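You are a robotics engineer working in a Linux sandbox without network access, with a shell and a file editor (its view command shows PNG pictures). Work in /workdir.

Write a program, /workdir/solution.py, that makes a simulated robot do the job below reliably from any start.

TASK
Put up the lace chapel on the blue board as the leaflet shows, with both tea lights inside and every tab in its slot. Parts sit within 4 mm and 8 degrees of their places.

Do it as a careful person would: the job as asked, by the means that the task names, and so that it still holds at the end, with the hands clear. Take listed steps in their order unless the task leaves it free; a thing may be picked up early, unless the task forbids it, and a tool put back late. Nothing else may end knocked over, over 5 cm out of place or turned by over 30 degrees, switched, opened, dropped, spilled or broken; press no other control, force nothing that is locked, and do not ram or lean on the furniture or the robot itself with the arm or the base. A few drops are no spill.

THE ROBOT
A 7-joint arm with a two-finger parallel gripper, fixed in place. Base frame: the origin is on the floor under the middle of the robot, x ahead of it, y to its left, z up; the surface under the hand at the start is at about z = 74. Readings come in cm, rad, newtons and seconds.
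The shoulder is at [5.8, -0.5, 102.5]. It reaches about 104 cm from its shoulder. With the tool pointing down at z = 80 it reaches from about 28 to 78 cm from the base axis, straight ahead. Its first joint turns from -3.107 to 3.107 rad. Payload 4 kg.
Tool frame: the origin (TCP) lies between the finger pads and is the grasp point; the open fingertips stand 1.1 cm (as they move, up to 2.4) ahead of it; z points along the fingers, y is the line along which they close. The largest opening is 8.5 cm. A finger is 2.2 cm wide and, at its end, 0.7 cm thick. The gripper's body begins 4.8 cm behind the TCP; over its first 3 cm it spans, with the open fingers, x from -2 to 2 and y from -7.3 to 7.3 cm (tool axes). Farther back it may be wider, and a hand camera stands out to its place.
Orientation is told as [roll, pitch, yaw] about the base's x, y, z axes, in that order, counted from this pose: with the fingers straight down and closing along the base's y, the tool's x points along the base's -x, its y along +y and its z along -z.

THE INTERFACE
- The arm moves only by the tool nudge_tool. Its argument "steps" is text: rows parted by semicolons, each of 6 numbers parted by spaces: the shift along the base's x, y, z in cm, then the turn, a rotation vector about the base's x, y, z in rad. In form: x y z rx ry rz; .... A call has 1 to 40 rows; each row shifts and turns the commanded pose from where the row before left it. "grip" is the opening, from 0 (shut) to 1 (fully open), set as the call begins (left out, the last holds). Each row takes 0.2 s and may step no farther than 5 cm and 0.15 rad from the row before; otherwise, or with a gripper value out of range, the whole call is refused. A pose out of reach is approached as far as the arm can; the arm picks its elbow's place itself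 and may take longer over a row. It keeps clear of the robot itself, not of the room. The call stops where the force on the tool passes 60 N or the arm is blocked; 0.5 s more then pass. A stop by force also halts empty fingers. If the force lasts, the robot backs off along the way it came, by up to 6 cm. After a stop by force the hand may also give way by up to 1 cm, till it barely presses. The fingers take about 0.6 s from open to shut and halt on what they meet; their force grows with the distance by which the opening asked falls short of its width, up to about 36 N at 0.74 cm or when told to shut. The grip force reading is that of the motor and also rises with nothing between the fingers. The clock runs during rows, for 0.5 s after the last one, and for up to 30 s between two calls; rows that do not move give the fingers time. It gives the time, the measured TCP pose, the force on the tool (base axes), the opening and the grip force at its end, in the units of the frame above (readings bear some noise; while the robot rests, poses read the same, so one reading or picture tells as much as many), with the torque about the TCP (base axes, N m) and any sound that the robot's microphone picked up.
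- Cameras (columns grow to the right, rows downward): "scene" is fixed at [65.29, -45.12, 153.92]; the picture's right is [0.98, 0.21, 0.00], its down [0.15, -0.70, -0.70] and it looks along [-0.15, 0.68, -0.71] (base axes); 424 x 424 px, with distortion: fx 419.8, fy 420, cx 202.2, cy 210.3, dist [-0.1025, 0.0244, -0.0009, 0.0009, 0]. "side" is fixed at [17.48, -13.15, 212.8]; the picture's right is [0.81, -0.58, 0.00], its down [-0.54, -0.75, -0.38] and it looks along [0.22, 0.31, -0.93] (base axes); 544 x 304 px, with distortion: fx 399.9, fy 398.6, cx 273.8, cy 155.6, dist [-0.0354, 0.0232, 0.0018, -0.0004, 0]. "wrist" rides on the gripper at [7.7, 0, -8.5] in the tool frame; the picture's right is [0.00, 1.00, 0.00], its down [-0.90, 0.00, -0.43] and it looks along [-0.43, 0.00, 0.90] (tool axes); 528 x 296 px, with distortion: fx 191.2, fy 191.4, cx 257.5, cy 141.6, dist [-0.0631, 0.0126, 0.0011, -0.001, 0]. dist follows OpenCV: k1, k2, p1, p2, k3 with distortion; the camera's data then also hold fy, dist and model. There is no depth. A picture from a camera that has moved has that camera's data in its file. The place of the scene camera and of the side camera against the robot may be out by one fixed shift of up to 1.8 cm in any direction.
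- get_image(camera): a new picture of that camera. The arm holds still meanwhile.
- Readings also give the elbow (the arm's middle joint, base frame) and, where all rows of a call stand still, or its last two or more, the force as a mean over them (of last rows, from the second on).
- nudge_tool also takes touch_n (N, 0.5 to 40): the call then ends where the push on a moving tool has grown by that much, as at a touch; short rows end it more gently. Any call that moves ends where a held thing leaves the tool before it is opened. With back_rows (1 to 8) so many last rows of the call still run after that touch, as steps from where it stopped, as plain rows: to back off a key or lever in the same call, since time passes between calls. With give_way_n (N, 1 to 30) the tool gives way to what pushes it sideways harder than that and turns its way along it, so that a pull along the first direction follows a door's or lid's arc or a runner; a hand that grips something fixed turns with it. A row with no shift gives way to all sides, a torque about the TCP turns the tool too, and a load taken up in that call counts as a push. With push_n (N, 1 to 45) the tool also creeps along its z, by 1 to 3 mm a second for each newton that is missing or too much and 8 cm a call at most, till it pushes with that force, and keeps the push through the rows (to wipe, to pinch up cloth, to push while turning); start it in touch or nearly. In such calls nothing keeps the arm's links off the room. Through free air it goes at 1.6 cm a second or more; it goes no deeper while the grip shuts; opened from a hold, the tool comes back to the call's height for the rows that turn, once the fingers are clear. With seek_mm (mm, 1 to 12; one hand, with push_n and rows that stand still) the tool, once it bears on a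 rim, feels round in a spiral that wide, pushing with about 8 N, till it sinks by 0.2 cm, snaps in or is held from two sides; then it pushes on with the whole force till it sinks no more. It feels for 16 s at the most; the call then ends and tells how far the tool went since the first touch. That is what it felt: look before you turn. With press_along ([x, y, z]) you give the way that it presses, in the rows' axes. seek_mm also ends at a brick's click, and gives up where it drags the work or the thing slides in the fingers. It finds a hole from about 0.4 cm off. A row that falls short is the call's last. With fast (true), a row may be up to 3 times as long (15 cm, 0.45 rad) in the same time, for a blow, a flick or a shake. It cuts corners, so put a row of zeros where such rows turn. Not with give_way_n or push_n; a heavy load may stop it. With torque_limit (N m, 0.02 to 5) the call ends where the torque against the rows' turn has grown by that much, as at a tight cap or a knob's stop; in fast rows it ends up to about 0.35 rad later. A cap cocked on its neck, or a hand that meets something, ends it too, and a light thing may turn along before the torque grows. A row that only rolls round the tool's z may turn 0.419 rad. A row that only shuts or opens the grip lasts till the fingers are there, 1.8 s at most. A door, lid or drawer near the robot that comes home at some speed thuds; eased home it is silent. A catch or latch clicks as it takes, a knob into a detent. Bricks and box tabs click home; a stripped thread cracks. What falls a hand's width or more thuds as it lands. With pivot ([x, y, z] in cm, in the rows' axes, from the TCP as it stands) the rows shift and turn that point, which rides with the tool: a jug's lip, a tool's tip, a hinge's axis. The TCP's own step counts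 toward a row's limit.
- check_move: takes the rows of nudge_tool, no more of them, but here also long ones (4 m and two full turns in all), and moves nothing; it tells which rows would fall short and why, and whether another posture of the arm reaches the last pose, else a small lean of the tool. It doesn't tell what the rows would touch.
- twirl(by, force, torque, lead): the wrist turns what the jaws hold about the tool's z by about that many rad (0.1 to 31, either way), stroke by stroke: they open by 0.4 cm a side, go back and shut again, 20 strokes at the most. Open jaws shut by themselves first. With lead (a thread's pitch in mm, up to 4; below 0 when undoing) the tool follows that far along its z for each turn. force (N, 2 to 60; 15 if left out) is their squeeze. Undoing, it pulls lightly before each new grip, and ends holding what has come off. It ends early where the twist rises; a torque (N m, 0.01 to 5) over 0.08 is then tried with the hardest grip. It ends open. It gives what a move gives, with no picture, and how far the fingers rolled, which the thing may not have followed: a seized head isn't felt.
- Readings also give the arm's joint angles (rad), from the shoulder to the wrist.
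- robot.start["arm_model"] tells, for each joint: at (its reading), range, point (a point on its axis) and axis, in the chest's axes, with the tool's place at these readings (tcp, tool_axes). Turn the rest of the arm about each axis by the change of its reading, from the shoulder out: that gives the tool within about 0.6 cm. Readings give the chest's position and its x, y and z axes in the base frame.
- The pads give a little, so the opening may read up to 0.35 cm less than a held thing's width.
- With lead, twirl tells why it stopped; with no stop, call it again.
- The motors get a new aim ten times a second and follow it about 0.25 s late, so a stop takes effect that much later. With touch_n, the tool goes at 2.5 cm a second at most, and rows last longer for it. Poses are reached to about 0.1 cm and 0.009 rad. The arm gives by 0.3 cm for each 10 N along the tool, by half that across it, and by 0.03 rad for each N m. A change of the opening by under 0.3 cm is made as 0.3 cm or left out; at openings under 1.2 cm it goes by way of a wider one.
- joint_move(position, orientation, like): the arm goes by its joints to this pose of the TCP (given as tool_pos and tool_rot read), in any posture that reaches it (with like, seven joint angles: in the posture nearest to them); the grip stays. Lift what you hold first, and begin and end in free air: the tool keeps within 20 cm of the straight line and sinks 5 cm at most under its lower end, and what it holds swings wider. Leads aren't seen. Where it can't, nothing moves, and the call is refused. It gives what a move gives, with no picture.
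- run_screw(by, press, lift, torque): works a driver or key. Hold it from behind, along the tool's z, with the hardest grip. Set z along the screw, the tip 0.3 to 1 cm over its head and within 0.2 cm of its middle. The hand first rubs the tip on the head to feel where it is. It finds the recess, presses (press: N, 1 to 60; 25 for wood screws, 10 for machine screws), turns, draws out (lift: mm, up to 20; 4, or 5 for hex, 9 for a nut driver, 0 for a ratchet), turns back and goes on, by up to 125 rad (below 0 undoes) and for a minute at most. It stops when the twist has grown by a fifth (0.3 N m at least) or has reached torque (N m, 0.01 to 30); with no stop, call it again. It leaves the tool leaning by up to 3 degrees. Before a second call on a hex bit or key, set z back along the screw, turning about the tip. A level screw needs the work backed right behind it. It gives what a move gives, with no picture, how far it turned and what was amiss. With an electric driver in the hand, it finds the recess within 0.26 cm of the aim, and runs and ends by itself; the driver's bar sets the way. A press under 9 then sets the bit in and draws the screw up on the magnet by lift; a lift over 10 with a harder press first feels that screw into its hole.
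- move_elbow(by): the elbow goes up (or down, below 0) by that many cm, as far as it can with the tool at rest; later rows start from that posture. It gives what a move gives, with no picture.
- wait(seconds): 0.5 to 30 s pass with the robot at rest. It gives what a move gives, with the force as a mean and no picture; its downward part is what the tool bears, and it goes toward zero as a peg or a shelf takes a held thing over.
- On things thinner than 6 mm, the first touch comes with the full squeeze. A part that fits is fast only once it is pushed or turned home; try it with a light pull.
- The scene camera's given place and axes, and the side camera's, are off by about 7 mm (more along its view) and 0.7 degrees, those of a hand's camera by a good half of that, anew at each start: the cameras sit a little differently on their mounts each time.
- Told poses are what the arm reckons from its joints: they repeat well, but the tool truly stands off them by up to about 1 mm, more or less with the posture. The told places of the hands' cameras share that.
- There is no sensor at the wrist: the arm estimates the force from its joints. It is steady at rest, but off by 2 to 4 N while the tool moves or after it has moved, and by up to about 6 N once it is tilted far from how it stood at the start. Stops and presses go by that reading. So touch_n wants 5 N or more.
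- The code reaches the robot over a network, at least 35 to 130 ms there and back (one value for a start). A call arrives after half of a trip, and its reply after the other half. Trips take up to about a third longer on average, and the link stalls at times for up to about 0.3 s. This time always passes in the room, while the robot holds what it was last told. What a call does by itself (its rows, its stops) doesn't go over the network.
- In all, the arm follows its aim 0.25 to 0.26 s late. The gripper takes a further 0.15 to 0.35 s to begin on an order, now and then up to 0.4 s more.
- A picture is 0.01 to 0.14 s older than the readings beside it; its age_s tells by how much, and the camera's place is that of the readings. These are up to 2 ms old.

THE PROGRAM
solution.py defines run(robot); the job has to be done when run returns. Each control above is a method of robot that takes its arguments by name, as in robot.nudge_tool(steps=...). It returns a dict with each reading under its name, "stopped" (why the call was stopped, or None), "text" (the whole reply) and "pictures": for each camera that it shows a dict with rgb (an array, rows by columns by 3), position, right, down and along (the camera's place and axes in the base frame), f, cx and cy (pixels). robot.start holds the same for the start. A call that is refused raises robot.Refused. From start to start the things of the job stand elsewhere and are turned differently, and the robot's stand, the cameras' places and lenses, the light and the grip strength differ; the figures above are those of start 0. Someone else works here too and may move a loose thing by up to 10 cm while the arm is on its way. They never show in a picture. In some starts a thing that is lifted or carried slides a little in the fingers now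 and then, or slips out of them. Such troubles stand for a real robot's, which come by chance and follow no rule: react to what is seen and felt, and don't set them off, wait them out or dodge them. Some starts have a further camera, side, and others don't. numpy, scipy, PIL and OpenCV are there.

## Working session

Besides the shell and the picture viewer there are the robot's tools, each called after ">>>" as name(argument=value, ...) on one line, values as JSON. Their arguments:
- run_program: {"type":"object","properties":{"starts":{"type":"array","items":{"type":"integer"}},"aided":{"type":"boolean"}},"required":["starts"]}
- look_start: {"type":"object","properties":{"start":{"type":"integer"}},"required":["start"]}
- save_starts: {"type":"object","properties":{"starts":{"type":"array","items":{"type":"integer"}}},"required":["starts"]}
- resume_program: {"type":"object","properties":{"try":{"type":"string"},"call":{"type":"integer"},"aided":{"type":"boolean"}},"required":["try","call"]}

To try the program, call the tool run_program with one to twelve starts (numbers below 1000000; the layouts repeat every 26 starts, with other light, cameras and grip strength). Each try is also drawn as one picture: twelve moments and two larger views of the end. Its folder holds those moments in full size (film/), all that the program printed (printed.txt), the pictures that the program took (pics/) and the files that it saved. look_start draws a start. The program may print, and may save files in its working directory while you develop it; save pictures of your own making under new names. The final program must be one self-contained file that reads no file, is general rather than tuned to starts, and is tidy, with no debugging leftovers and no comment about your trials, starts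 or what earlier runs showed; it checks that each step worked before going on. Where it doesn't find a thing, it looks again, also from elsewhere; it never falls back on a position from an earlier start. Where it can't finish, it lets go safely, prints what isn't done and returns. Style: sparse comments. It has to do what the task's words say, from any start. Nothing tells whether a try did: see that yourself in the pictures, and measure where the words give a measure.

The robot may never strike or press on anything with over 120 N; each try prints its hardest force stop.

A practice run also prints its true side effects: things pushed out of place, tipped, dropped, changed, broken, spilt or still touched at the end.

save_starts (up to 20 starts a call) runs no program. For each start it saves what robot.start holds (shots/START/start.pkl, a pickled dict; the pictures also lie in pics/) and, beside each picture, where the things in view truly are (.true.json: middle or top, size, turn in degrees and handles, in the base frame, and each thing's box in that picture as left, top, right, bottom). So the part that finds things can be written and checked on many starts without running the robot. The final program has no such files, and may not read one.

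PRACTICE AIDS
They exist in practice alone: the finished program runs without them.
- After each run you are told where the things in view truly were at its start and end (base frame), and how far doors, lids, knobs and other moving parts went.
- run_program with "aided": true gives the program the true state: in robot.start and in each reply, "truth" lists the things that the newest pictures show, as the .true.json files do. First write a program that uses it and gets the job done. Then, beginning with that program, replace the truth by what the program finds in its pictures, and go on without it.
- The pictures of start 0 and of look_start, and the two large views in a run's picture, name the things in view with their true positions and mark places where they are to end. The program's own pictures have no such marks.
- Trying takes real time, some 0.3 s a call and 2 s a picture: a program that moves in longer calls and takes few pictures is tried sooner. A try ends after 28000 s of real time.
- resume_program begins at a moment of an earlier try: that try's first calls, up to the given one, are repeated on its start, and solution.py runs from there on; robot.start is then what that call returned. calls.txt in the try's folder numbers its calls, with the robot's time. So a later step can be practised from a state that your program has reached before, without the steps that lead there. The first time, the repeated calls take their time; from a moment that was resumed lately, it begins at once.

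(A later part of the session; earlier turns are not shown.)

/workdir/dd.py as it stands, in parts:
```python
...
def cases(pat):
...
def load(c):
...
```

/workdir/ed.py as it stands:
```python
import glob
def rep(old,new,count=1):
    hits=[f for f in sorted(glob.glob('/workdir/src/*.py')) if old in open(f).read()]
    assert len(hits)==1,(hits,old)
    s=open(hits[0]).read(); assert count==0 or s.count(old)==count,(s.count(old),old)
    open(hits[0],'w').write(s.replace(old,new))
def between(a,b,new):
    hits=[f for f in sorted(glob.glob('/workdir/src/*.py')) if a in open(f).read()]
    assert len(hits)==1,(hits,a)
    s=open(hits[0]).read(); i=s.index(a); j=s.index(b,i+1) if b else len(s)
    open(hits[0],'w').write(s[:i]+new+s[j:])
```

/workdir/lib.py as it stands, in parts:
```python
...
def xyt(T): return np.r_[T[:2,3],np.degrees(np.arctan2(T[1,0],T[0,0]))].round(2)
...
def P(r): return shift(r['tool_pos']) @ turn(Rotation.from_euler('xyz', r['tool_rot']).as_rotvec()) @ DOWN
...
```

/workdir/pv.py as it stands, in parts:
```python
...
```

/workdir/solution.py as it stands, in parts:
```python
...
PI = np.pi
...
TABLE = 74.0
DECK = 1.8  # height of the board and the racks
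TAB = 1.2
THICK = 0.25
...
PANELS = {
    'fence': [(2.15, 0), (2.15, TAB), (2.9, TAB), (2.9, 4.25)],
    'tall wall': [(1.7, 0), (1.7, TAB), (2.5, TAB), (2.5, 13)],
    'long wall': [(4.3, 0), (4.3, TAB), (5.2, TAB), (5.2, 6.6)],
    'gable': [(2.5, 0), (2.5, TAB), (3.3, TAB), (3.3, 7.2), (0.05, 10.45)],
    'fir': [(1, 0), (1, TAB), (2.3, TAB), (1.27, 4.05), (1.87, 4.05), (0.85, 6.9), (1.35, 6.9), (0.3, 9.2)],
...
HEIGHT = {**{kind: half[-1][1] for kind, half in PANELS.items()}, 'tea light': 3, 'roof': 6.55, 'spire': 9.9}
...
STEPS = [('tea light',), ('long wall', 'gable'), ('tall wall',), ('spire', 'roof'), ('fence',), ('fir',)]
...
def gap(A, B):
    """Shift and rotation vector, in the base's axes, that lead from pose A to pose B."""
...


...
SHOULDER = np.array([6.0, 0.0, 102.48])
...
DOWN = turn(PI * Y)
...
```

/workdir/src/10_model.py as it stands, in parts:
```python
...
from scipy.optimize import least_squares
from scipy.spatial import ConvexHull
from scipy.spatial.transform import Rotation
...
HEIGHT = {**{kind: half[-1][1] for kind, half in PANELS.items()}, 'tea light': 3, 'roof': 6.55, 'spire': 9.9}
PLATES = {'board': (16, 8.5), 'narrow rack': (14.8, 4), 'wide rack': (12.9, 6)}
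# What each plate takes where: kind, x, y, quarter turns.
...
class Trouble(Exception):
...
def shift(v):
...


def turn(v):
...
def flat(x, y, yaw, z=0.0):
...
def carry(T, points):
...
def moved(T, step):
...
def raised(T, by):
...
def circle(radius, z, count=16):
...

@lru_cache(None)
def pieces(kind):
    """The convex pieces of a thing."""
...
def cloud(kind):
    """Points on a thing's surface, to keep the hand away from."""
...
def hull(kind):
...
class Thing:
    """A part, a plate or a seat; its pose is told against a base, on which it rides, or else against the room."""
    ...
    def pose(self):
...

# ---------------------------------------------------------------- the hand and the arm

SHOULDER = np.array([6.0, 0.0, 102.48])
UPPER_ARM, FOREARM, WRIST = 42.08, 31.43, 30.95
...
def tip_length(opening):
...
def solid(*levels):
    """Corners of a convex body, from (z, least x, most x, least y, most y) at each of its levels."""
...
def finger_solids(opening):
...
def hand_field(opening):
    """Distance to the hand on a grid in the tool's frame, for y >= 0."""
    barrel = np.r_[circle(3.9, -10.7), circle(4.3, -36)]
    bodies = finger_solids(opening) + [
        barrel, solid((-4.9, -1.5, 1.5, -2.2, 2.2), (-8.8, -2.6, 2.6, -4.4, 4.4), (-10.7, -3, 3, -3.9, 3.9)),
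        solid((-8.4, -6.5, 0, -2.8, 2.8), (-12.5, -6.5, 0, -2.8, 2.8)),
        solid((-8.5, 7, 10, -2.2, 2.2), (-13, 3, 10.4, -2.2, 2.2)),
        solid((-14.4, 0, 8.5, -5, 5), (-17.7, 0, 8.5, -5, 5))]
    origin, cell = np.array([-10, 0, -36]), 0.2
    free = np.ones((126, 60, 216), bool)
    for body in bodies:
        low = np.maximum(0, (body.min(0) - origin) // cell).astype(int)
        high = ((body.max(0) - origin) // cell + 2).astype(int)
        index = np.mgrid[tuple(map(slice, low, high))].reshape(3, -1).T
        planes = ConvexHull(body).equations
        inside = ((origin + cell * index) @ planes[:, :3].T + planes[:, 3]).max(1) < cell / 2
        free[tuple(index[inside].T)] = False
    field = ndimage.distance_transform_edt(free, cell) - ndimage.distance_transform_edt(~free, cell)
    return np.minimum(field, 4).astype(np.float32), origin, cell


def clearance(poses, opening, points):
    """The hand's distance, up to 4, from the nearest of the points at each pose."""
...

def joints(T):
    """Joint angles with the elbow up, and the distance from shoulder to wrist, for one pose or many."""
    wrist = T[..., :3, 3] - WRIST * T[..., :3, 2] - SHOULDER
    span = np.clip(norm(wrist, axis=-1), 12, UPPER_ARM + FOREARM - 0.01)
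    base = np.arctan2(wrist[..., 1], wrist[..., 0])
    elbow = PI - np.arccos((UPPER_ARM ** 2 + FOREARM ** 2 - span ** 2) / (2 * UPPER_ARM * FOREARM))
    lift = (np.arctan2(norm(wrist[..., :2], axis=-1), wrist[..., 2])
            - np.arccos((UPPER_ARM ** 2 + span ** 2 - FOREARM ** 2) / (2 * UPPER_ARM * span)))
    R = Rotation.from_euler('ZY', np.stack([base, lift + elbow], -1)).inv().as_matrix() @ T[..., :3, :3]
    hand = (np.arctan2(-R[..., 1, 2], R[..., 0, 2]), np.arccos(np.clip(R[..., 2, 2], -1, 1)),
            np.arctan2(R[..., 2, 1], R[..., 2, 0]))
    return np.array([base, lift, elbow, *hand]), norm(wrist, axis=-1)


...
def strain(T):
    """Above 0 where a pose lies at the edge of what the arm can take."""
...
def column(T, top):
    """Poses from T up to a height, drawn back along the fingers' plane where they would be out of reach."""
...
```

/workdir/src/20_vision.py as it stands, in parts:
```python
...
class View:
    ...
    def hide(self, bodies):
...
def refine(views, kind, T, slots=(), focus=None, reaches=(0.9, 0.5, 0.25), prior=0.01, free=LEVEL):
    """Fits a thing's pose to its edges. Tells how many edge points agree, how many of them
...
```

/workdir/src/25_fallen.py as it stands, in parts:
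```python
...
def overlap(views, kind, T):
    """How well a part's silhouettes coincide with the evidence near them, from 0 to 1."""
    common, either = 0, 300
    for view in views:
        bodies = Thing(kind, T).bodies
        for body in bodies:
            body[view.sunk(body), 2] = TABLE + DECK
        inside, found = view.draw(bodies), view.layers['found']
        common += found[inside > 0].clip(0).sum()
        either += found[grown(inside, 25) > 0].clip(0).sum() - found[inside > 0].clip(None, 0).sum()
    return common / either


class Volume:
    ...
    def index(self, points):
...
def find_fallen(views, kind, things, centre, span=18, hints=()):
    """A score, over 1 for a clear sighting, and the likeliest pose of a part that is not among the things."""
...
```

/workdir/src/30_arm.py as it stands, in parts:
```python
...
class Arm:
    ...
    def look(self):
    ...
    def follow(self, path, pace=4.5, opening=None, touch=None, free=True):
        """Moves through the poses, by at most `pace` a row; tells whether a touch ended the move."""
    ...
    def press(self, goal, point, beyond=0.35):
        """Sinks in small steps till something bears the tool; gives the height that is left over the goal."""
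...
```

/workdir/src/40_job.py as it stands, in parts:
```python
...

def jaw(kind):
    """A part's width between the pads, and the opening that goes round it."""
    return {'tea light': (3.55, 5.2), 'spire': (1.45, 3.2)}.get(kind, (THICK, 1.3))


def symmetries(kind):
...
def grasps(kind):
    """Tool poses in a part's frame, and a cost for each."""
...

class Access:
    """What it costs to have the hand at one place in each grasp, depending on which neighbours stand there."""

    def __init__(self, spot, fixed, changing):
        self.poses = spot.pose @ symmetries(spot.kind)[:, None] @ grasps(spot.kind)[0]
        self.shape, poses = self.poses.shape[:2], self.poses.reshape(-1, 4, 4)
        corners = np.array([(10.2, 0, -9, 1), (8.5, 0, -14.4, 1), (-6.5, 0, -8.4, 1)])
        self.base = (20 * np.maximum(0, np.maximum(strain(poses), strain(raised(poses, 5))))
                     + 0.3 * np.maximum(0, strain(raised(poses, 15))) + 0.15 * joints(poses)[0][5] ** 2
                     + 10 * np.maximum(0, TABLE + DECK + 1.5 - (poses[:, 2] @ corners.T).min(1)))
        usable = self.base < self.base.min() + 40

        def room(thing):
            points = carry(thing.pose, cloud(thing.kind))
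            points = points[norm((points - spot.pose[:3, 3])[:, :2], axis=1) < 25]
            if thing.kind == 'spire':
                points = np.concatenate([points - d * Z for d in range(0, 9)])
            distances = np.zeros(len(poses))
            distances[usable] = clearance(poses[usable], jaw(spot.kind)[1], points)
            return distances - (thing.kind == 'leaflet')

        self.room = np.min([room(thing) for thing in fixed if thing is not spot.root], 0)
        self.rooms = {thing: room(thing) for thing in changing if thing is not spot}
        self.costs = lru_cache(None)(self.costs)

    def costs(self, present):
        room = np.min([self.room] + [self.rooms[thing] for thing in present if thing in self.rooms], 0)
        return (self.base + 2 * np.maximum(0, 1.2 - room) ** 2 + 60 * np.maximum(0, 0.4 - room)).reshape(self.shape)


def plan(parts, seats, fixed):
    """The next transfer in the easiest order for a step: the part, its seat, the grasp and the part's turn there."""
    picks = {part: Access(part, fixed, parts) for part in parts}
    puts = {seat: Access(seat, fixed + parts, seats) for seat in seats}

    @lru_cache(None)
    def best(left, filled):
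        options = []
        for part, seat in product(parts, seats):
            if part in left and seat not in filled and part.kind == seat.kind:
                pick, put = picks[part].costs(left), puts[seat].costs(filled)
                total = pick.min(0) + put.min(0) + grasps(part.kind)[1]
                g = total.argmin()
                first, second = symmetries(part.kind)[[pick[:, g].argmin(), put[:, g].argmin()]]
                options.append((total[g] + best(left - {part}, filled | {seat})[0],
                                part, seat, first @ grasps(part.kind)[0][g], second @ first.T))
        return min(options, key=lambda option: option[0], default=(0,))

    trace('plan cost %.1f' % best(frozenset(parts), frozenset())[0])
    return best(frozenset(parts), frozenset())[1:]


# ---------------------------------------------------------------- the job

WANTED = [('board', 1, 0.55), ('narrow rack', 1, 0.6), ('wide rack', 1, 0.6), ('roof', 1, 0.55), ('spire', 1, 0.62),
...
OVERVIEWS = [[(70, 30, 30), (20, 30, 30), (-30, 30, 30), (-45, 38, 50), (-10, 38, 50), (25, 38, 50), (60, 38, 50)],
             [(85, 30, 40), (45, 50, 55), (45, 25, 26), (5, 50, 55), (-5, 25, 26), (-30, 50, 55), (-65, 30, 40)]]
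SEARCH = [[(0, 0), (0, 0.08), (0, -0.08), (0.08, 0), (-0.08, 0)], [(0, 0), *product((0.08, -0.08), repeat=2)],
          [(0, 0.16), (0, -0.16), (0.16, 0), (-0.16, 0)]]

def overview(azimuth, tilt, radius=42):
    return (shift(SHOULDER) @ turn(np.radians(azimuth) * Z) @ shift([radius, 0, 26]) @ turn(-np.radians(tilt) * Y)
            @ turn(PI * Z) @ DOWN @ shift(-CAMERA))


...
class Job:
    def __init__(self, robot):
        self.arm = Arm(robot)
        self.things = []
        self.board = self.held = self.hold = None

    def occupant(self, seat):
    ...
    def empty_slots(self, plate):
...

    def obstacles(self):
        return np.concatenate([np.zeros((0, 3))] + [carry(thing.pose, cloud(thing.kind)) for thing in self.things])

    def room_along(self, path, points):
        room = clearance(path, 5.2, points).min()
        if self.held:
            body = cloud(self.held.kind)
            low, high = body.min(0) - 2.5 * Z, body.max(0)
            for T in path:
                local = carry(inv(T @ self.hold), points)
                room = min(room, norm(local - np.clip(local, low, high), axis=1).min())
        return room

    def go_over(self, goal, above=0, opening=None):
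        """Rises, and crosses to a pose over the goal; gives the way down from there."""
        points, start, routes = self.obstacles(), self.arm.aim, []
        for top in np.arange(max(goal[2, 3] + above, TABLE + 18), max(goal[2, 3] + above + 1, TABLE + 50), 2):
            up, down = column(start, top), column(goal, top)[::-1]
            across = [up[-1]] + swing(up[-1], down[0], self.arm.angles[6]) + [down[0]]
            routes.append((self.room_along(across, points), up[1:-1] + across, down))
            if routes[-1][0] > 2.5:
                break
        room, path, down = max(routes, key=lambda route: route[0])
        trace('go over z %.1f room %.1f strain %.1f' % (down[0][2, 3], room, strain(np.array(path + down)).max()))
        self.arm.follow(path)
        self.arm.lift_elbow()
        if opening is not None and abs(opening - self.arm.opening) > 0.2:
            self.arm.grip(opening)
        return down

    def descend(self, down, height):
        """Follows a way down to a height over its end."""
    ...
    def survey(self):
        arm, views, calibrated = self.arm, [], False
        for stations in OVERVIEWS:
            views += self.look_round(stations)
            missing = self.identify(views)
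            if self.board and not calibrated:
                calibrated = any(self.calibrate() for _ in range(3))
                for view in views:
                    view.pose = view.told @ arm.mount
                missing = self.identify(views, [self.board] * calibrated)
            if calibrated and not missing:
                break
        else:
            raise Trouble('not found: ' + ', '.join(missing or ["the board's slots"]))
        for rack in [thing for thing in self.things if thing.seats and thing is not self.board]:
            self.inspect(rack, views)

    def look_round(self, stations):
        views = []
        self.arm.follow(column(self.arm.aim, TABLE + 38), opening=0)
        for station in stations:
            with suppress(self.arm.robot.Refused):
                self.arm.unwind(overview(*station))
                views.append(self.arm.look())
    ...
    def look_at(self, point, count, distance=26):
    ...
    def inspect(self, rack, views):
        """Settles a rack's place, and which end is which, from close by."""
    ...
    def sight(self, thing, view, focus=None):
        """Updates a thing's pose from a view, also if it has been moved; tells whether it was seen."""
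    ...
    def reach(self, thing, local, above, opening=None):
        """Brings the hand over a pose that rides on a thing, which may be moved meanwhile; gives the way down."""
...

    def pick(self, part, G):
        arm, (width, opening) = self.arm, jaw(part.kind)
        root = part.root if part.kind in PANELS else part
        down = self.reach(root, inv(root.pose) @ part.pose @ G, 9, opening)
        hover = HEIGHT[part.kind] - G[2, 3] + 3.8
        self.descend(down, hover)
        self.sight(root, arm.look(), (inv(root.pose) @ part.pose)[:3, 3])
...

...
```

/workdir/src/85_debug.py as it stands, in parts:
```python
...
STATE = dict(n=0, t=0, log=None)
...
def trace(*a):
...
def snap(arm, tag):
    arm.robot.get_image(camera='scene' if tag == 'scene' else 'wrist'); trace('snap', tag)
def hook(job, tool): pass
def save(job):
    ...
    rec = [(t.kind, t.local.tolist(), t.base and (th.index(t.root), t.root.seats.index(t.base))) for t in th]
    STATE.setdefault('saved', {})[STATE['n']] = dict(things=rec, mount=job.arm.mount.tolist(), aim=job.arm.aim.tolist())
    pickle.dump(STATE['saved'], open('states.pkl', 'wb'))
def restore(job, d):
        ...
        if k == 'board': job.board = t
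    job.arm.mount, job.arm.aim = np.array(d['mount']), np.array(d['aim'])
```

View /workdir/v/a.png

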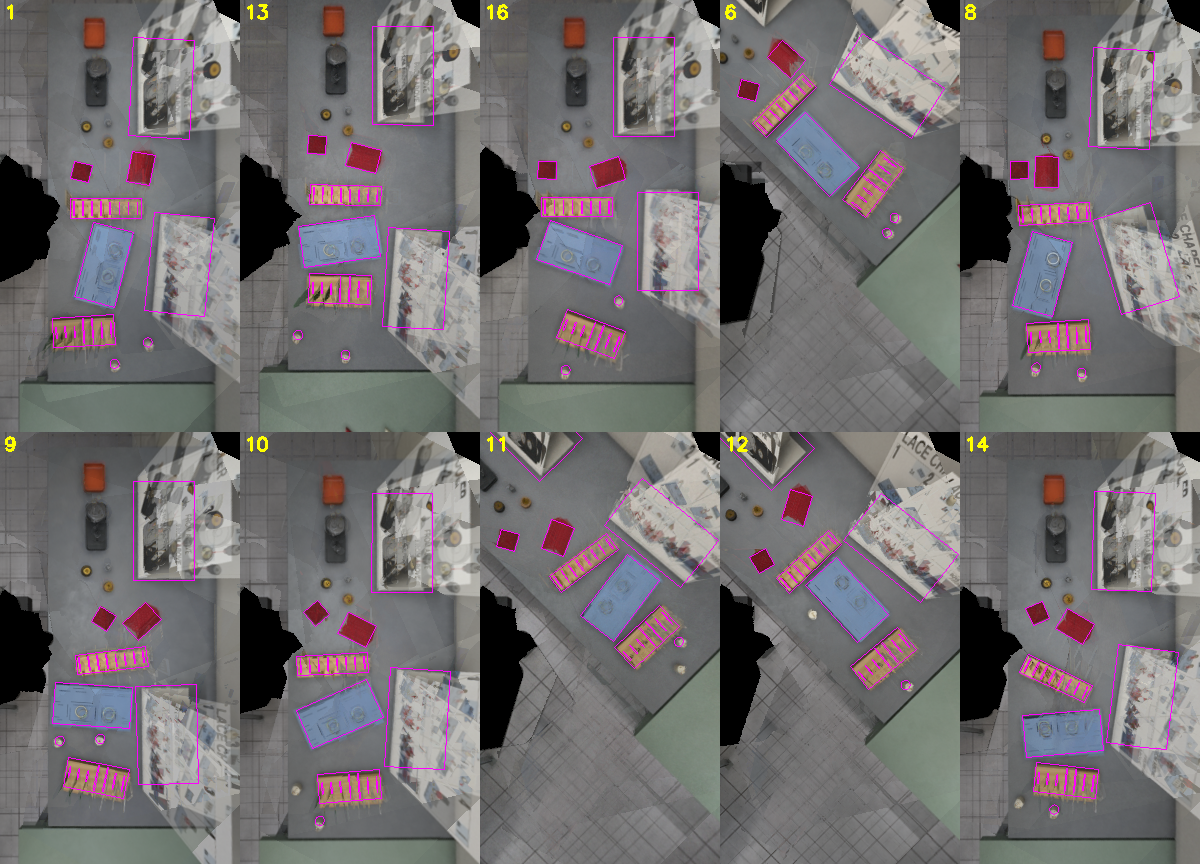

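```bash
cd /workdir && python3 - <<'E'
from ed import *
between('''@lru_cache(None)
def hand_field(opening):''',"    origin, cell = np.array([-10, 0, -36])",'''def hand_solids(opening):
    """The hand's convex pieces in the tool's frame, with the finger on the +y side only."""
    return finger_solids(opening) + [
        np.r_[circle(3.9, -10.7), circle(4.3, -36)],
        solid((-4.9, -1.5, 1.5, -2.2, 2.2), (-8.8, -2.6, 2.6, -4.4, 4.4), (-10.7, -3, 3, -3.9, 3.9)),
        solid((-8.4, -6.5, 0, -2.8, 2.8), (-12.5, -6.5, 0, -2.8, 2.8)),
        solid((-8.5, 7, 10, -2.2, 2.2), (-13, 3, 10.4, -2.2, 2.2)),
        solid((-14.4, 0, 8.5, -5, 5), (-17.7, 0, 8.5, -5, 5))]


@lru_cache(None)
def hand_field(opening):
    """Distance to the hand on a grid in the tool's frame, for y >= 0."""
''')
rep("    for body in bodies:\n        low = np.maximum","    for body in hand_solids(opening):\n        low = np.maximum")
rep('''def joints(T):''','''def headroom(poses, opening, plates):
    """How far the hand stays off the table and the plates at each pose; only the fingertips may graze them."""
    points = np.concatenate(hand_solids(opening))
    points = np.r_[points, finger_solids(opening)[0] * [0, 1, 1], finger_solids(opening)[0] - 2 * Z]
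    points = np.r_[points, points * [1, -1, 1]]
    places = points @ np.swapaxes(poses[:, :3, :3], 1, 2) + poses[:, None, :3, 3]
    room = places[..., 2] - TABLE
    for plate in plates:
        x, y = PLATES[plate.kind]
        room = np.minimum(room, (abs(carry(inv(plate.pose), places)) - [x + 0.3, y + 0.3, DECK]).max(-1))
    return (room + 0.15 - np.clip(0.15 * (tip_length(opening) - points[:, 2]), 0, 1.2)).min(1, initial=4)


def joints(T):''')
rep('''def jaw(kind):''','''# A tool pose in a part's frame, the widths shut and open, and how far the hand comes and goes along its fingers.
Grip = namedtuple('Grip', 'pose width opening run')


def jaw(kind):''')
rep("return (self.base + 2 * np.maximum(0, 1.2 - room) ** 2 + 60 * np.maximum(0, 0.4 - room)).reshape(self.shape)","return (self.base + crowding(room)).reshape(self.shape)")
rep('''class Access:''','''def crowding(room):
    return 2 * np.maximum(0, 1.2 - room) ** 2 + 60 * np.maximum(0, 0.4 - room)


class Access:''')
rep('''                options.append((total[g] + best(left - {part}, filled | {seat})[0],
                                part, seat, first @ grasps(part.kind)[0][g], second @ first.T))''','''                grip = Grip(first @ grasps(part.kind)[0][g], *jaw(part.kind), 0)
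                neighbours = sum(norm(other.pose[:3, 3] - part.pose[:3, 3]) < 4 for other in [*left, *fixed]
                                 if other.kind in PANELS) - 1
                options.append((total[g] + 2 * (neighbours > 1) + best(left - {part}, filled | {seat})[0],
                                part, grip, seat, second @ first.T))''')
rep("the part, its seat, the grasp and the part's turn there","the part, the grip, its seat and its turn there")
rep('''# ---------------------------------------------------------------- the job
''','''def pinches(frame, width, cost):
    """Grips across a panel's edges, closing along a frame's x, from every side and to several depths."""
    middle = (tip_length(width) - 1.1) * Z
    for angle, depth in product(np.radians(np.arange(0, 360, 15)), (0.2, 0.55, 1.1)):
        R = turn(angle * X) @ turn(PI / 2 * Z) @ DOWN
        normal = R[1, :3].round(6) * (1 if R[1, 2] > 0 else -1)
        corner = 1.1 * np.array([np.sign(normal[0]), 0, 1])
        yield frame @ R @ shift(-middle - corner * max(0, 1 - depth / (normal @ corner))), cost + 0.6 / depth


@lru_cache(None)
def rescue_grasps(kind):
    """Sets of (width, opening, tool poses, costs) for a part in any attitude."""
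    width, opening = jaw(kind)
    tip, usual = shift(tip_length(width) * Z), list(zip(*grasps(kind)))
    sets = {(width, opening): usual}
    if kind in PANELS:
        half, height = np.array(PANELS[kind]), HEIGHT[kind]
        for side, lean, z, depth in product((1, -1), (0.78, 1), np.arange(2.6, height - 0.8), (1.2, 2)):
            x = np.interp(z + 0.5, half[:, 1], half[:, 0]) - depth
            usual.append((shift([side * x, 0, z]) @ turn(side * lean * Y) @ DOWN @ inv(tip), 9 - 1.5 * depth))
        for size, spot in PINCHES[kind]:
            frame = shift([spot, 0, height / 2]) @ turn(PI / 2 * Y) if kind == 'long wall' else shift(spot * Z)
            sets.setdefault((size, size + 1.4), []).extend(
                (G @ spin, cost) for G, cost in pinches(frame, size, 8 + 0.4 * norm(frame[:3, 3] - height / 2 * Z))
                for spin in symmetries(kind) if clearance(G @ spin, size + 1.4, cloud(kind))[0] > 0.3)
    else:
        usual += [(G @ tip @ turn(lean * Y) @ inv(tip) @ shift(-0.6 * Z), cost + 3)
                  for G, cost in usual for lean in (-0.2, 0.2) if G[2, 2] > -0.8]
        if kind == 'tea light':
            usual += [(shift(1.8 * Z) @ DOWN @ G, cost) for G, cost in usual]
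    return [(*widths, *map(np.array, zip(*options))) for widths, options in sets.items()]


def effort(poses, width, opening, things):
    """What it costs to take or leave a part at each of these poses, coming and going along the fingers."""
    stages = [poses @ shift(-d * Z) for d in (0, 2.5, 5)]
    stages += [raised(stages[-1], 5), raised(poses, 3)]
    tilt = np.arccos(np.clip(-poses[:, 2, 2], -1, 1))
    costs = (20 * np.max([strain(stage).clip(0) for stage in stages], 0) + 0.15 * joints(poses)[0][5] ** 2
             + 2 * tilt ** 2 + 100 * (tilt > 1.25))
    usable = costs < 30
    points = clouds([thing for thing in things if thing.kind not in PLATES])
    points = points[norm(points - poses[0, :3, 3], axis=1) < 12 + 2.5 * (points[:, 2] - TABLE)]
    room = np.min([clearance(stage[usable], opening, points) for stage in stages]
                  + [clearance(poses[usable], width, points)], 0)
    plates = [thing for thing in things if thing.kind in PLATES]
    floor = np.min([headroom(poses[usable], size, plates) for size in (width, opening)], 0)
    costs[usable] += crowding(room) - 300 * floor.clip(None, 0)
    return np.where(usable, costs, 1000)


def plan_rescue(part, rests, things, shunned):
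    """The first transfer in the easiest chain that takes a part to a seat of its own, by way of other resting poses.
    Each rest is (place, the part's pose there, what it costs to end there)."""
    turns, grips, blocks, own = symmetries(part.kind), [], [], []
    for width, opening, poses, costs in rescue_grasps(part.kind):
        grips += [Grip(G, width, opening, 5) for G in poses]
        own.append(costs + [sum(6 for T, size in shunned if size == width and norm(gap(T, G)) < 1) for G in poses])
        blocks.append([effort((T @ turns[:, None] @ poses).reshape(-1, 4, 4), width, opening, things)
                       .reshape(len(turns), -1) for T in [part.pose] + [place.pose @ U for place, U, _ in rests]])
    table, own = np.concatenate(blocks, -1), np.concatenate(own)
    start, there = table[0].min(0) + own, table[1:].min(1)
    values = np.array([value for _, _, value in rests], float)
    for _ in range(2):
        values = np.minimum(values, 8 + (there + own + (there + values[:, None]).min(0)).min(1))
    total = start + there + values[:, None]
    r, g = np.unravel_index(total.argmin(), total.shape)
    trace('RESCUE cost %.1f = pick %.1f (own %.1f) put %.1f then %.1f' % (total[r, g], start[g], own[g], there[r, g], values[r]), 'width', grips[g].width, 'at', grips[g].pose[:3, 3].round(1), 'dir', grips[g].pose[:3, 2].round(2), 'to', rests[r][0].root.kind)
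    if total[r, g] > 150:
        raise Trouble(f'the hand cannot get at the {part.kind}')
    shunned.append(grips[g][:2])
    first, second = turns[table[0, :, g].argmin()], turns[table[r + 1, :, g].argmin()]
    return grips[g]._replace(pose=first @ grips[g].pose), rests[r][0], rests[r][1] @ second @ first.T


# ---------------------------------------------------------------- the job
''')
rep("PLATES = {'board'","""# Where a panel can be pinched across its edges: the width there, and how far along the panel that is.
PINCHES = {'fence': [(5.8, 2.7), (5.8, 3.4)], 'tall wall': [(5.0, z) for z in (3.2, 4.8, 6.5, 8.2, 10, 11.8)],
           'long wall': [(6.6, x) for x in (-3.2, -1.6, 0, 1.6, 3.2)], 'gable': [(6.6, z) for z in (3.2, 4.7, 6.2)],
           'fir': [(3.74, 4.05), (2.7, 6.9), (4.6, TAB)]}
PLATES = {'board'""")
rep('''

# ---------------------------------------------------------------- the hand and the arm''','''

def clouds(things):
    return np.concatenate([np.zeros((0, 3))] + [carry(thing.pose, cloud(thing.kind)) for thing in things])


# ---------------------------------------------------------------- the hand and the arm''')
between("    def obstacles(self):","    def room_along","")
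rep("self.obstacles()","clouds(self.things)",0)
between("SEARCH = [","\n\ndef overview",'''

def offsets(grip):
    """Where else to try a slot, along and across it, the likeliest first."""
    doubt = np.array((0.06, 0.06) if not grip.run else (0.15, 0.05) if grip.width == THICK else (0.05, 0.2))
    grid = 0.09 * np.array(list(product(range(-6, 7), repeat=2)))
    odds = norm(grid / doubt, axis=1)
    return [(0, 0)] + [grid[i] for i in np.argsort(odds, kind='stable')[1:] if odds[i] < 3.1]
''')
between("    def pick(self, part, G):",None,'''    def pick(self, part, grip):
        arm, root = self.arm, part.root if part.kind in PANELS else part
        down = self.reach(root, inv(root.pose) @ part.pose @ grip.pose, 9, grip.opening)
        hover = HEIGHT[part.kind] - grip.pose[2, 3] + 3.8
        self.descend(down, hover)
        seen = self.sight(root, arm.look(), (inv(root.pose) @ part.pose)[:3, 3])
        goal = part.pose @ grip.pose
        if norm(gap(goal, down[-1])[:3]) > 1:
            raise Trouble(f'the {root.kind} was moved')
        self.seize(part, grip, column(goal, goal[2, 3] + hover)[::-1])

    def seize(self, part, grip, way):
        """Shuts the fingers on a part at the end of the way, and lifts it."""
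        arm = self.arm
        arm.follow(way[:1])
        self.stray = part
        blocked = arm.follow(way[1:], touch=8) and norm(gap(way[-1], arm.pose)[:3]) > 0.3
        if not blocked:
            arm.grip(0)
        trace('gripped', arm.opening, gap(way[-1], arm.pose).round(3), arm.force, 'q', arm.angles)
        if abs(arm.opening - grip.width) > 0.12 + 0.08 * grip.width:
            arm.grip(grip.opening)
            arm.follow(way[:1], pace=1.5)
            raise Trouble(f'the fingers did not get the {part.kind}')
        if part.kind in ('roof', 'spire') and not grip.run:
            self.sight(part, arm.look())
        slack = gap(np.eye(4), inv(arm.pose) @ part.pose @ grip.pose)
        self.hold = moved(np.eye(4), slack * (1 if part.kind == 'spire' else [1, 0, 1, 0, 1, 0])) @ inv(grip.pose)
        self.held, self.grip, arm.load_width = part, grip, grip.width
        self.things.remove(part)
        arm.follow([raised(arm.aim, 2.5)], pace=0.6, free=False)
        hook(self)

    def lower(self, goal, point, free, beyond):
        """Lowers the held part till it bears, with care from `free` over the goal on; gives the height that is left."""
        arm = self.arm
        if arm.follow([raised(goal, free)], pace=0.3, touch=5):
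            arm.follow([raised(arm.aim, 0.4)])
        return arm.press(goal, point, beyond)

    def insert(self, seat, twist):
        """Puts the held panel's tab into a slot, feeling round for it if need be."""
        arm, plate = self.arm, seat.base

        def tool(along=0.0, across=0.0, height=0.0):
            return seat.pose @ shift([along, across, height]) @ twist @ inv(self.hold)

        foot, spots = (self.hold @ inv(twist))[:3, 3], offsets(self.grip)
        aside = 0.35 + abs(np.array(spots)[:, 1]).max()
        self.descend(self.reach(plate, inv(plate.pose) @ tool(0, 0, TAB), 5), 4)
        self.sight(plate, arm.look(), seat.local[:3, 3])
        arm.follow([tool(0, 0, TAB + 4)])
        left = self.lower(tool(), foot, TAB + 0.45, 0.35)
        trace('TRY', seat.kind, 0, 0, 'left %.2f' % left)
        for i, (along, across) in enumerate(spots):
            if left < 0.7:
                break
            if i % 6 == 0:
                # The deck beside the slot tells how far the panel has slid in the fingers.
                arm.follow([raised(arm.aim, TAB + 0.7)], pace=0.5, free=False)
                self.sight(plate, arm.look(), seat.local[:3, 3])
                arm.follow([tool(0, aside, left + TAB + 0.4)])
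                slid = arm.press(tool(0, aside, TAB), foot, 1.0)
                trace('SLID %.2f' % slid)
                self.hold = inv(tool(0, 0, slid)) @ seat.pose @ twist
            arm.follow([raised(arm.aim, tool(0, 0, TAB + 0.3)[2, 3] - arm.aim[2, 3])], pace=0.5, free=False)
            arm.follow([tool(along, across, TAB + 0.45)], free=False)
            left = arm.press(tool(along, across), foot)
            trace('TRY', seat.kind, round(along, 2), round(across, 2), 'left %.2f' % left)
        if left >= 0.7:
            raise Trouble(f'the {seat.kind} does not go into its slot')

    def set_down(self, place, twist):
        arm, plate = self.arm, place.base
        if plate:
            self.descend(self.reach(plate, place.local @ twist @ inv(self.hold), 6), 3)
            self.sight(plate, arm.look(), place.local[:3, 3])
        else:
            self.descend(self.go_over(place.pose @ twist @ inv(self.hold), 6), 3)
        goal = place.pose @ twist @ inv(self.hold)
        arm.follow([raised(goal, 3)])
        left = self.lower(goal, self.hold[:3, 3], 0.7, 1.5)
        trace('SET', place.kind, 'left %.2f' % left)

    def let_go(self, pose):
        """Opens the fingers and draws them clear; the part is taken to be at this pose."""
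        arm, part, grip = self.arm, self.held, self.grip
        part.base, part.local, self.held, arm.load_width = None, pose, None, 0
        self.things.append(part)
        arm.follow([raised(arm.aim, max(0, arm.pose[2, 3] - arm.aim[2, 3]))], free=False)
        arm.grip(grip.opening)
        clear = arm.aim @ shift(-grip.run * Z)
        arm.follow(column(clear, clear[2, 3] + 6 - grip.run), pace=1.5)

    def put(self, place, twist):
        """Takes the held part to a place; it counts as seated there once that has been felt or seen."""
        part = self.held
        (self.insert if place.kind in PANELS else self.set_down)(place, twist)
        self.let_go(place.pose @ twist)
        if part.kind not in PANELS:
            view = self.arm.look()
            self.sight(self.board, view, place.local[:3, 3])
            if not self.sight(part, view):
                return
        if not self.grip.run and self.settle(part):
            self.stray = None

    def settle(self, part):
        """Notes the seat that a part is in, if any; tells whether it stands as the usual grasps expect it."""
        kind, T = part.kind, part.pose
        for seat in self.free_seats(kind):
            local = inv(seat.pose) @ T
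            twist = min(symmetries(kind), key=lambda U: norm(gap(U, local)[3:]))
            error = gap(twist, local) * [1, 1, 1, 1, 1, kind != 'tea light']
            if norm(error[:3]) < 2: trace('CHECK', kind, error[:3].round(2), np.degrees(error[3:]).round(1))
            if norm(error[:3]) < 0.3 and norm(error[3:]) < (0.05 if kind in PANELS else 0.09):
                part.base, part.local = seat, twist if kind in PANELS else local
                return True
        if kind in PANELS or T[2, 2] < 0.95 or abs(T[2, 3] - TABLE) > 0.3:
            return False
        part.local = flat(*T[:2, 3], np.arctan2(T[1, 0], T[0, 0]), TABLE)
        return True

    def search_for(self, part):
        """Finds a part anew, however it may lie."""
        kind, middle, views = part.kind, cloud(part.kind).mean(0), []
        part.base, part.local = None, part.pose
        others = [thing for thing in self.things if thing is not part]
        start = centre = carry(part.pose, middle)
        for stations in OVERVIEWS * 2:
            views = views[-8:] + self.look_at(centre, 8)
            self.update(others, views, centre)
            hints = [part.pose] + [raised(seat.pose, h) for seat in self.free_seats(kind) for h in (0, 0.9)]
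            score, T = find_fallen(views, kind, others, centre, 18, hints) if views else (0, None)
            trace('FOUND %.2f' % score, repr((kind, T.round(3).tolist())))
            if score < 0.95:
                T, views = find_fallen(self.look_round(stations), kind, others, start, 50)[1], []
            else:
                part.local = grounded(kind, T)
                if norm((carry(T, middle) - centre)[:2]) < 6:
                    return
            centre = carry(T, middle)
        raise Trouble(f'the {kind} is not to be found')

    def update(self, things, views, centre):
        """Follows the things round a point, which a falling part may have jogged."""
        for thing in things:
            if not thing.base and thing.kind in (*PLATES, 'roof', 'spire') and norm(thing.pose[:3, 3] - centre) < 25:
                for view in views:
                    view.hide([body for other in things if other.kind in HEIGHT and other is not thing
                               for body in other.bodies])
                fit = refine(views, thing.kind, thing.pose, self.empty_slots(thing), prior=0.3)
                if fit.share > 0.4:
                    thing.local = fit.pose

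    def bare_spot(self):
        """The roomiest place on the table that is in easy reach."""
        grid = np.array([(x, y, TABLE) for x in range(0, 90, 2) for y in range(-80, 80, 2)])
        room = np.minimum(KDTree(clouds(self.things)[:, :2]).query(grid[:, :2])[0], self.margin(grid))
        ease = room.clip(None, 9) - 0.15 * abs(norm((grid - SHOULDER)[:, :2], axis=1) - 50)
        return Thing('table', shift(grid[ease.argmax()]))

    def margin(self, points):
        """How far points lie within the stretch of table on which the things of the job stood."""
        return -(points[:, :2] @ self.area[:, :2].T + self.area[:, 2]).max(1)

    def rests(self, kind):
        seats, spot = self.free_seats(kind), self.bare_spot()
        rests = [(seat, np.eye(4), 0 if seat.base is self.board else 2) for seat in seats]
        if kind == 'long wall':
            rests += [(seat, shift(5.2 * Z) @ turn(side * PI / 2 * Y) @ shift(-HEIGHT[kind] / 2 * Z), np.inf)
                      for seat in seats for side in (1, -1)]
        if kind in PANELS:
            lying = [(shift(THICK / 2 * Z) @ turn(PI / 2 * X) @ shift(-HEIGHT[kind] / 2 * Z), np.inf)]
        else:
            lying = [(np.eye(4), 2)] + [(shift(1.8 * Z) @ turn(PI / 2 * Y), np.inf)] * (kind == 'tea light')
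        return rests + [(spot, turn(yaw * Z) @ U, value) for U, value in lying for yaw in np.arange(8) * PI / 4]

    def rescue(self, part, shunned):
        """Finds a part that has gone astray, and takes it one transfer nearer to a seat."""
        self.search_for(part)
        if self.settle(part):
            self.stray = None
            return
        save(self)
        others = [thing for thing in self.things if thing is not part]
        grip, place, twist = plan_rescue(part, self.rests(part.kind), others, shunned)
        goal = part.pose @ grip.pose
        way = [goal @ shift(-grip.run * Z), goal]
        self.descend(self.go_over(way[0], 3, grip.opening), 0)
        self.seize(part, grip, way)
        snap(self.arm, 'lifted')
        self.put(place, twist)

    def give_up_load(self, trouble):
        """Empties the hand after a mishap: a part that is still held goes back to where it was taken."""
        arm, part = self.arm, self.held
        if not isinstance(trouble, Dropped):
            with suppress(Trouble):
                goal = part.pose @ inv(self.hold)
                self.descend(self.go_over(goal, 6), 4)
                self.lower(goal, self.hold[:3, 3], TAB + 0.45, 0.35)
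        T = arm.pose @ self.hold
        self.let_go(raised(T, min(0, TABLE + DECK - carry(T, hull(part.kind))[:, 2].min())))

    def complete(self, kinds):
        """Does one step of the leaflet."""
        shunned, mishaps = [], 0
        for _ in range(30):
            parts = [thing for thing in self.things if thing.kind in kinds and thing.root is not self.board]
            if not parts and not self.stray:
                return
            save(self)
            try:
                if self.stray:
                    self.rescue(self.stray, shunned)
                else:
                    seats = [seat for kind in kinds for seat in self.free_seats(kind) if seat.base is self.board]
                    part, grip, seat, twist = plan(parts, seats, [thing for thing in self.things if thing not in parts])
                    trace('==', part.kind, xyt(part.pose), 'to', xyt(seat.local), 'grasp', grip.pose[:3, 3].round(1), 'lean %.0f' % np.degrees(np.arccos(min(1, -grip.pose[2, 2]))))
                    self.pick(part, grip)
                    self.put(seat, twist)
            except Trouble as trouble:
                trace('TROUBLE', trouble, xyt(self.arm.pose), self.arm.pose[2, 3])
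                if self.held:
                    self.give_up_load(trouble)
                mishaps += 1
                if mishaps == 10:
                    raise
        raise Trouble('a part does not stay in its place')

    def build(self):
        for kinds in STEPS:
            self.complete(kinds)

    def finish(self):
        self.arm.follow(column(self.arm.aim, TABLE + 34))
        snap(self.arm, 'end')


def run(robot):
    job = Job(robot)
    try:
        job.survey()
        job.build()
    except Trouble as trouble:
        print('Stopped:', trouble)
    job.finish()
''')
rep("self.board = self.held = self.hold = None","self.board = self.area = None\n        self.held = self.hold = self.grip = None\n        self.stray = None  # a part that has been touched and is not yet known to stand properly")
rep('''    def room_along(''','''    def free_seats(self, kind):
        return [seat for plate in self.things for seat in plate.seats if seat.kind == kind and not self.occupant(seat)]

    def room_along(''')
rep('''            self.inspect(rack, views)
''','''            self.inspect(rack, views)
        self.mark_area()

    def mark_area(self):
        near = [thing for thing in self.things
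                if thing.kind != 'leaflet' or norm(thing.pose[:3, 3] - self.board.pose[:3, 3]) < 40]
        self.area = ConvexHull(clouds(near)[:, :2]).equations
''')
rep("import ConvexHull","import ConvexHull, KDTree")
rep("def hook(job, tool): pass","def hook(job): pass")
rep("aim=job.arm.aim.tolist())","aim=job.arm.aim.tolist(), area=job.area.tolist(), stray=th.index(job.stray) if job.stray in th else None)")
rep("    job.arm.mount, job.arm.aim =","    job.mark_area(); job.area = np.array(d.get('area', job.area)); job.stray = None if d.get('stray') is None else th[d['stray']]\n    job.arm.mount, job.arm.aim =")
open('src/25_fallen.py','a').write('''

def grounded(kind, T):
    """A measured pose, set right where the part nearly lies on the table or on a deck."""
    if kind in PANELS and abs(T[2, 1]) > 0.999:
        middle = shift(carry(T, HEIGHT[kind] / 2 * Z))
        T = middle @ turn(np.cross(T[:3, 1], Z) * np.sign(T[2, 1])) @ inv(middle) @ T
    if kind == 'tea light' and abs(T[2, 2]) < 0.98:
        T = T @ turn(np.arctan2(T[2, 1], T[2, 0]) * Z)
    lowest = np.concatenate(Thing(kind, T).bodies)[:, 2].min()
    return next((raised(T, z - lowest) for z in (TABLE, TABLE + DECK) if abs(z - lowest) < 0.25), T)
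''')
E
cat > t9.py <<'E'
from dd import *
import lib
C=cases(sys.argv[1]); prev={}
try: F=pickle.load(open('found.pkl','rb'))
except Exception: F={}
for i in eval(sys.argv[2]):
    c=load(C[i]); j=c.job; STATE['echo']=0
    if i not in F:
        j.update(j.things,c.views,c.T[:3,3])
        F[i]=find_fallen(c.views,c.kind,j.things,c.T[:3,3],hints=[raised(q.pose,h) for q in j.free_seats(c.kind) for h in (0,.9)])[1]; pickle.dump(F,open('found.pkl','wb'))
    p=Thing(c.kind,grounded(c.kind,F[i])); t0=time.time()
    print(i,c.kind,'tilt %.0f'%np.degrees(np.arccos(p.pose[2,2])),end=' ')
    if j.settle(p): print('settled'); continue
    STATE['echo']=1
    try: g,place,tw=plan_rescue(p,j.rests(c.kind),j.things,[]); print('      %.0fs'%(time.time()-t0),'tilts',[round(np.degrees(np.arccos(-(T@g.pose)[2,2]))) for T in (p.pose,place.pose@tw)],flush=True)
    except Trouble as t: print(t)
E
python3 t9.py '017*' '[1,2,3,4,7,8,9,10,11,12,16,17,18,19,22,24,25,26,27]'
```

```text
1 gable tilt 24 RESCUE cost 11.5 = pick 11.4 (own 9.3) put 0.2 then 0.0 width 6.6 at [-0.  -0.6  5.9] dir [ 0.  0. -1.] to board
      7s tilts [24, 0]
2 tall wall tilt 18 RESCUE cost 10.0 = pick 9.0 (own 8.5) put 1.0 then 0.0 width 5.0 at [-0.  -0.9  7.5] dir [ 0.    0.5  -0.87] to board
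      8s tilts [12, 30]
3 fence tilt 12 RESCUE cost 0.2 = pick 0.1 (own 0.0) put 0.1 then 0.0 width 0.25 at [-0.   0.   4.1] dir [ 0.  0. -1.] to board
      6s tilts [12, 0]
4 fir tilt 20 RESCUE cost 10.0 = pick 9.8 (own 9.3) put 0.1 then 0.0 width 3.74 at [-0.  -1.1  5.6] dir [ 0.    0.26 -0.97] to board
      6s tilts [5, 15]
7 long wall tilt 7 RESCUE cost 3.8 = pick 3.3 (own 2.5) put 0.6 then 0.0 width 0.25 at [3.3 0.  5. ] dir [-0.26  0.   -0.97] to board
      5s tilts [8, 15]
8 tea light tilt 90 RESCUE cost 25.5 = pick 6.9 (own 5.8) put 1.9 then 16.6 width 3.55 at [-1.7  0.  -1.1] dir [0.83 0.   0.55] to table
      5s tilts [39, 40]
9 gable tilt 105 RESCUE cost 125.8 = pick 35.9 (own 11.8) put 0.7 then 89.2 width 6.6 at [ 0.  -1.8  3.2] dir [0.   0.87 0.5 ] to table
      3s tilts [15, 30]
10 tall wall tilt 90 RESCUE cost 34.6 = pick 11.3 (own 11.0) put 0.2 then 23.1 width 5.0 at [-0.  -1.9  6.5] dir [ 0.  1. -0.] to table
      8s tilts [0, 0]
11 fence tilt 122 RESCUE cost 63.0 = pick 11.5 (own 11.5) put 0.6 then 50.8 width 5.8 at [ 0.  -2.   3.3] dir [0.   0.87 0.5 ] to table
      4s tilts [2, 30]
12 fir tilt 23 RESCUE cost 9.7 = pick 9.3 (own 8.8) put 0.4 then 0.0 width 3.74 at [-0.  -0.5  5.3] dir [ 0.    0.26 -0.97] to board
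      5s tilts [8, 15]
16 gable tilt 25 RESCUE cost 10.1 = pick 9.8 (own 8.9) put 0.3 then 0.0 width 6.6 at [-0.  -0.4  6.9] dir [ 0.    0.26 -0.97] to board
      5s tilts [11, 15]
17 tall wall tilt 17 RESCUE cost 10.2 = pick 9.1 (own 8.5) put 1.2 then 0.0 width 5.0 at [-0.  -0.9  7.5] dir [ 0.    0.5  -0.87] to board
      12s tilts [13, 30]
18 fence tilt 1 RESCUE cost 0.5 = pick 0.3 (own 0.0) put 0.1 then 0.0 width 0.25 at [-0.   0.   4.1] dir [ 0.  0. -1.] to board
      7s tilts [1, 0]
19 fir tilt 0 settled
22 long wall tilt 0 settled
24 gable tilt 103 RESCUE cost 189.4 = pick 162.2 (own 11.4) put 3.7 then 23.5 width 6.6 at [ 0.  -1.8  5.8] dir [0.   0.71 0.71] to table
the hand cannot get at the gable
25 tall wall tilt 0 RESCUE cost 0.4 = pick 0.3 (own 0.0) put 0.1 then 0.0 width 0.25 at [-0.   0.  11.5] dir [ 0.  0. -1.] to board
      9s tilts [0, 0]
26 fence tilt 52 RESCUE cost 13.5 = pick 12.3 (own 9.6) put 1.3 then 0.0 width 5.8 at [-0.  -1.6  4. ] dir [ 0.    0.71 -0.71] to board
      7s tilts [7, 45]
27 fir tilt 90 RESCUE cost 15.0 = pick 12.6 (own 11.2) put 2.4 then 0.0 width 3.74 at [-0.  -2.2  4.9] dir [ 0.    0.71 -0.71] to board
      7s tilts [45, 45]
```

```bash
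cd /workdir && python3 - <<'E'
from lib import *
m=start(0)['arm_model']; print([j['range'] for j in m['joints']] if 'joints' in m else m)
c=pickle.load(open('runs/017_start11/calls.pkl','rb'))
for n,name,k,o in c[232:251]:
    if name!='get_image': print(n,name,len(k.get('steps','').split(';')),o['tool_pos'],o['joint angles'],joints(P(o))[0].round(2),[l[:200] for l in o['text'].split('\n') if 'reach' in l])
E
tail -5 runs/017_start11/log.txt | cut -c1-200
```

```text
{'at': [-0.37385, 0.4112, -1.08978, 1.51355, 0.3646, 1.4385, 2.41205], 'range': [[-3.05433, 3.05433], [-2.19911, 2.19911], [-3.05433, 3.05433], [0.03491, 2.53073], [-3.05433, 3.05433], [-2.04204, 2.04204], [-3.05433, 3.05433]], 'point': [[6.0, 0.0, -12.84], [5.8, -0.5, 0.0], [13.4, -4.17, 19.28], [20.85, -6.77, 38.79], [35.88, 7.46, 36.26], [43.69, 14.48, 34.86], [43.66, 14.5, 18.12]], 'axis': [[0.0, 0.0, 1.0], [0.3653, 0.9309, 0.0], [-0.3721, 0.146, -0.9166], [-0.5874, 0.7276, 0.3544], [-0.7387, -0.6609, 0.1323], [-0.6666, 0.7454, 0.001], [0.001, -0.0005, 1.0]], 'slides': [False, False, False, False, False, False, False], 'tcp': [43.65, 14.51, 3.91], 'tool_axes': [[-1.0, -0.0002, 0.001], [-0.0002, 1.0, 0.0005], [-0.001, 0.0005, -1.0]]}
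234 nudge_tool 16 [9.63, 58.96, 91.93] [1.395, 1.082, -0.382, 0.559, 0.262, 1.822, -1.063] [ 1.49  1.06  0.57 -0.04  1.81 -0.95] []
236 nudge_tool 11 [9.58, 46.64, 92.2] [1.086, 0.585, -0.646, 1.607, 0.393, 1.082, -0.497] [ 1.5   0.49  1.63  0.01  1.02 -0.16] []
237 move_elbow 1 [9.55, 46.67, 92.18] [1.347, 0.511, -0.222, 1.614, 0.131, 1.031, -0.271] [ 1.5   0.5   1.62  0.01  1.03 -0.16] ['out of reach, approached as far as the arm can: row 1']
239 nudge_tool 8 [29.07, 43.44, 92.01] [1.031, 0.766, -0.171, 1.185, 0.161, 1.497, 0.126] [1.12 0.75 1.19 0.06 1.49 0.2 ] []
241 nudge_tool 9 [30.7, 53.87, 92.03] [1.094, 1.089, -0.311, 0.527, 0.3, 1.848, 0.887] [1.17 1.07 0.53 0.05 1.84 0.97] []
243 nudge_tool 16 [30.32, 32.05, 91.98] [0.412, 0.243, -0.429, 2.152, -0.168, 0.461, 0.654] [ 0.78  0.21  2.16 -0.4   0.49  0.88] []
245 nudge_tool 20 [75.1, 9.62, 91.91] [0.279, 1.033, 0.365, 0.604, -0.213, 1.452, -0.901] [ 0.19  1.03  0.6   0.11  1.44 -1.01] []
246 nudge_tool 3 [75.12, 9.6, 91.95] [0.279, 1.033, 0.365, 0.602, -0.213, 1.454, -0.901] [ 0.19  1.03  0.59  0.11  1.45 -1.01] []
248 nudge_tool 29 [54.55, 31.39, 117.19] [0.674, 0.773, 0.197, 0.288, -0.009, 2.051, -1.358] [ 0.65  0.77  0.29  0.15  2.05 -1.39] ['out of reach, approached as far as the arm can: row 16 (row 16: joint 6 at its end (1 is at the shoulder); short by 0.9 cm and 0.0 rad)']
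249 nudge_tool 1 [54.54, 31.41, 117.12] [0.674, 0.773, 0.197, 0.29, -0.009, 2.049, -1.358] [ 0.65  0.78  0.29  0.15  2.05 -1.39] []
 247  399.8 ELSEWHERE
 247  399.8 go over z 117.6 room 4.0 strain 4.0
 248  404.4 !! {'out of reach, approached as far as the arm can': 'row 16 (row 16: joint 6 at its end (1 is at the shoulder); short by 0.9 cm and 0.0 rad)'}
 248  404.4 TROUBLE a pose was out of reach
 250  405.2 snap end
```

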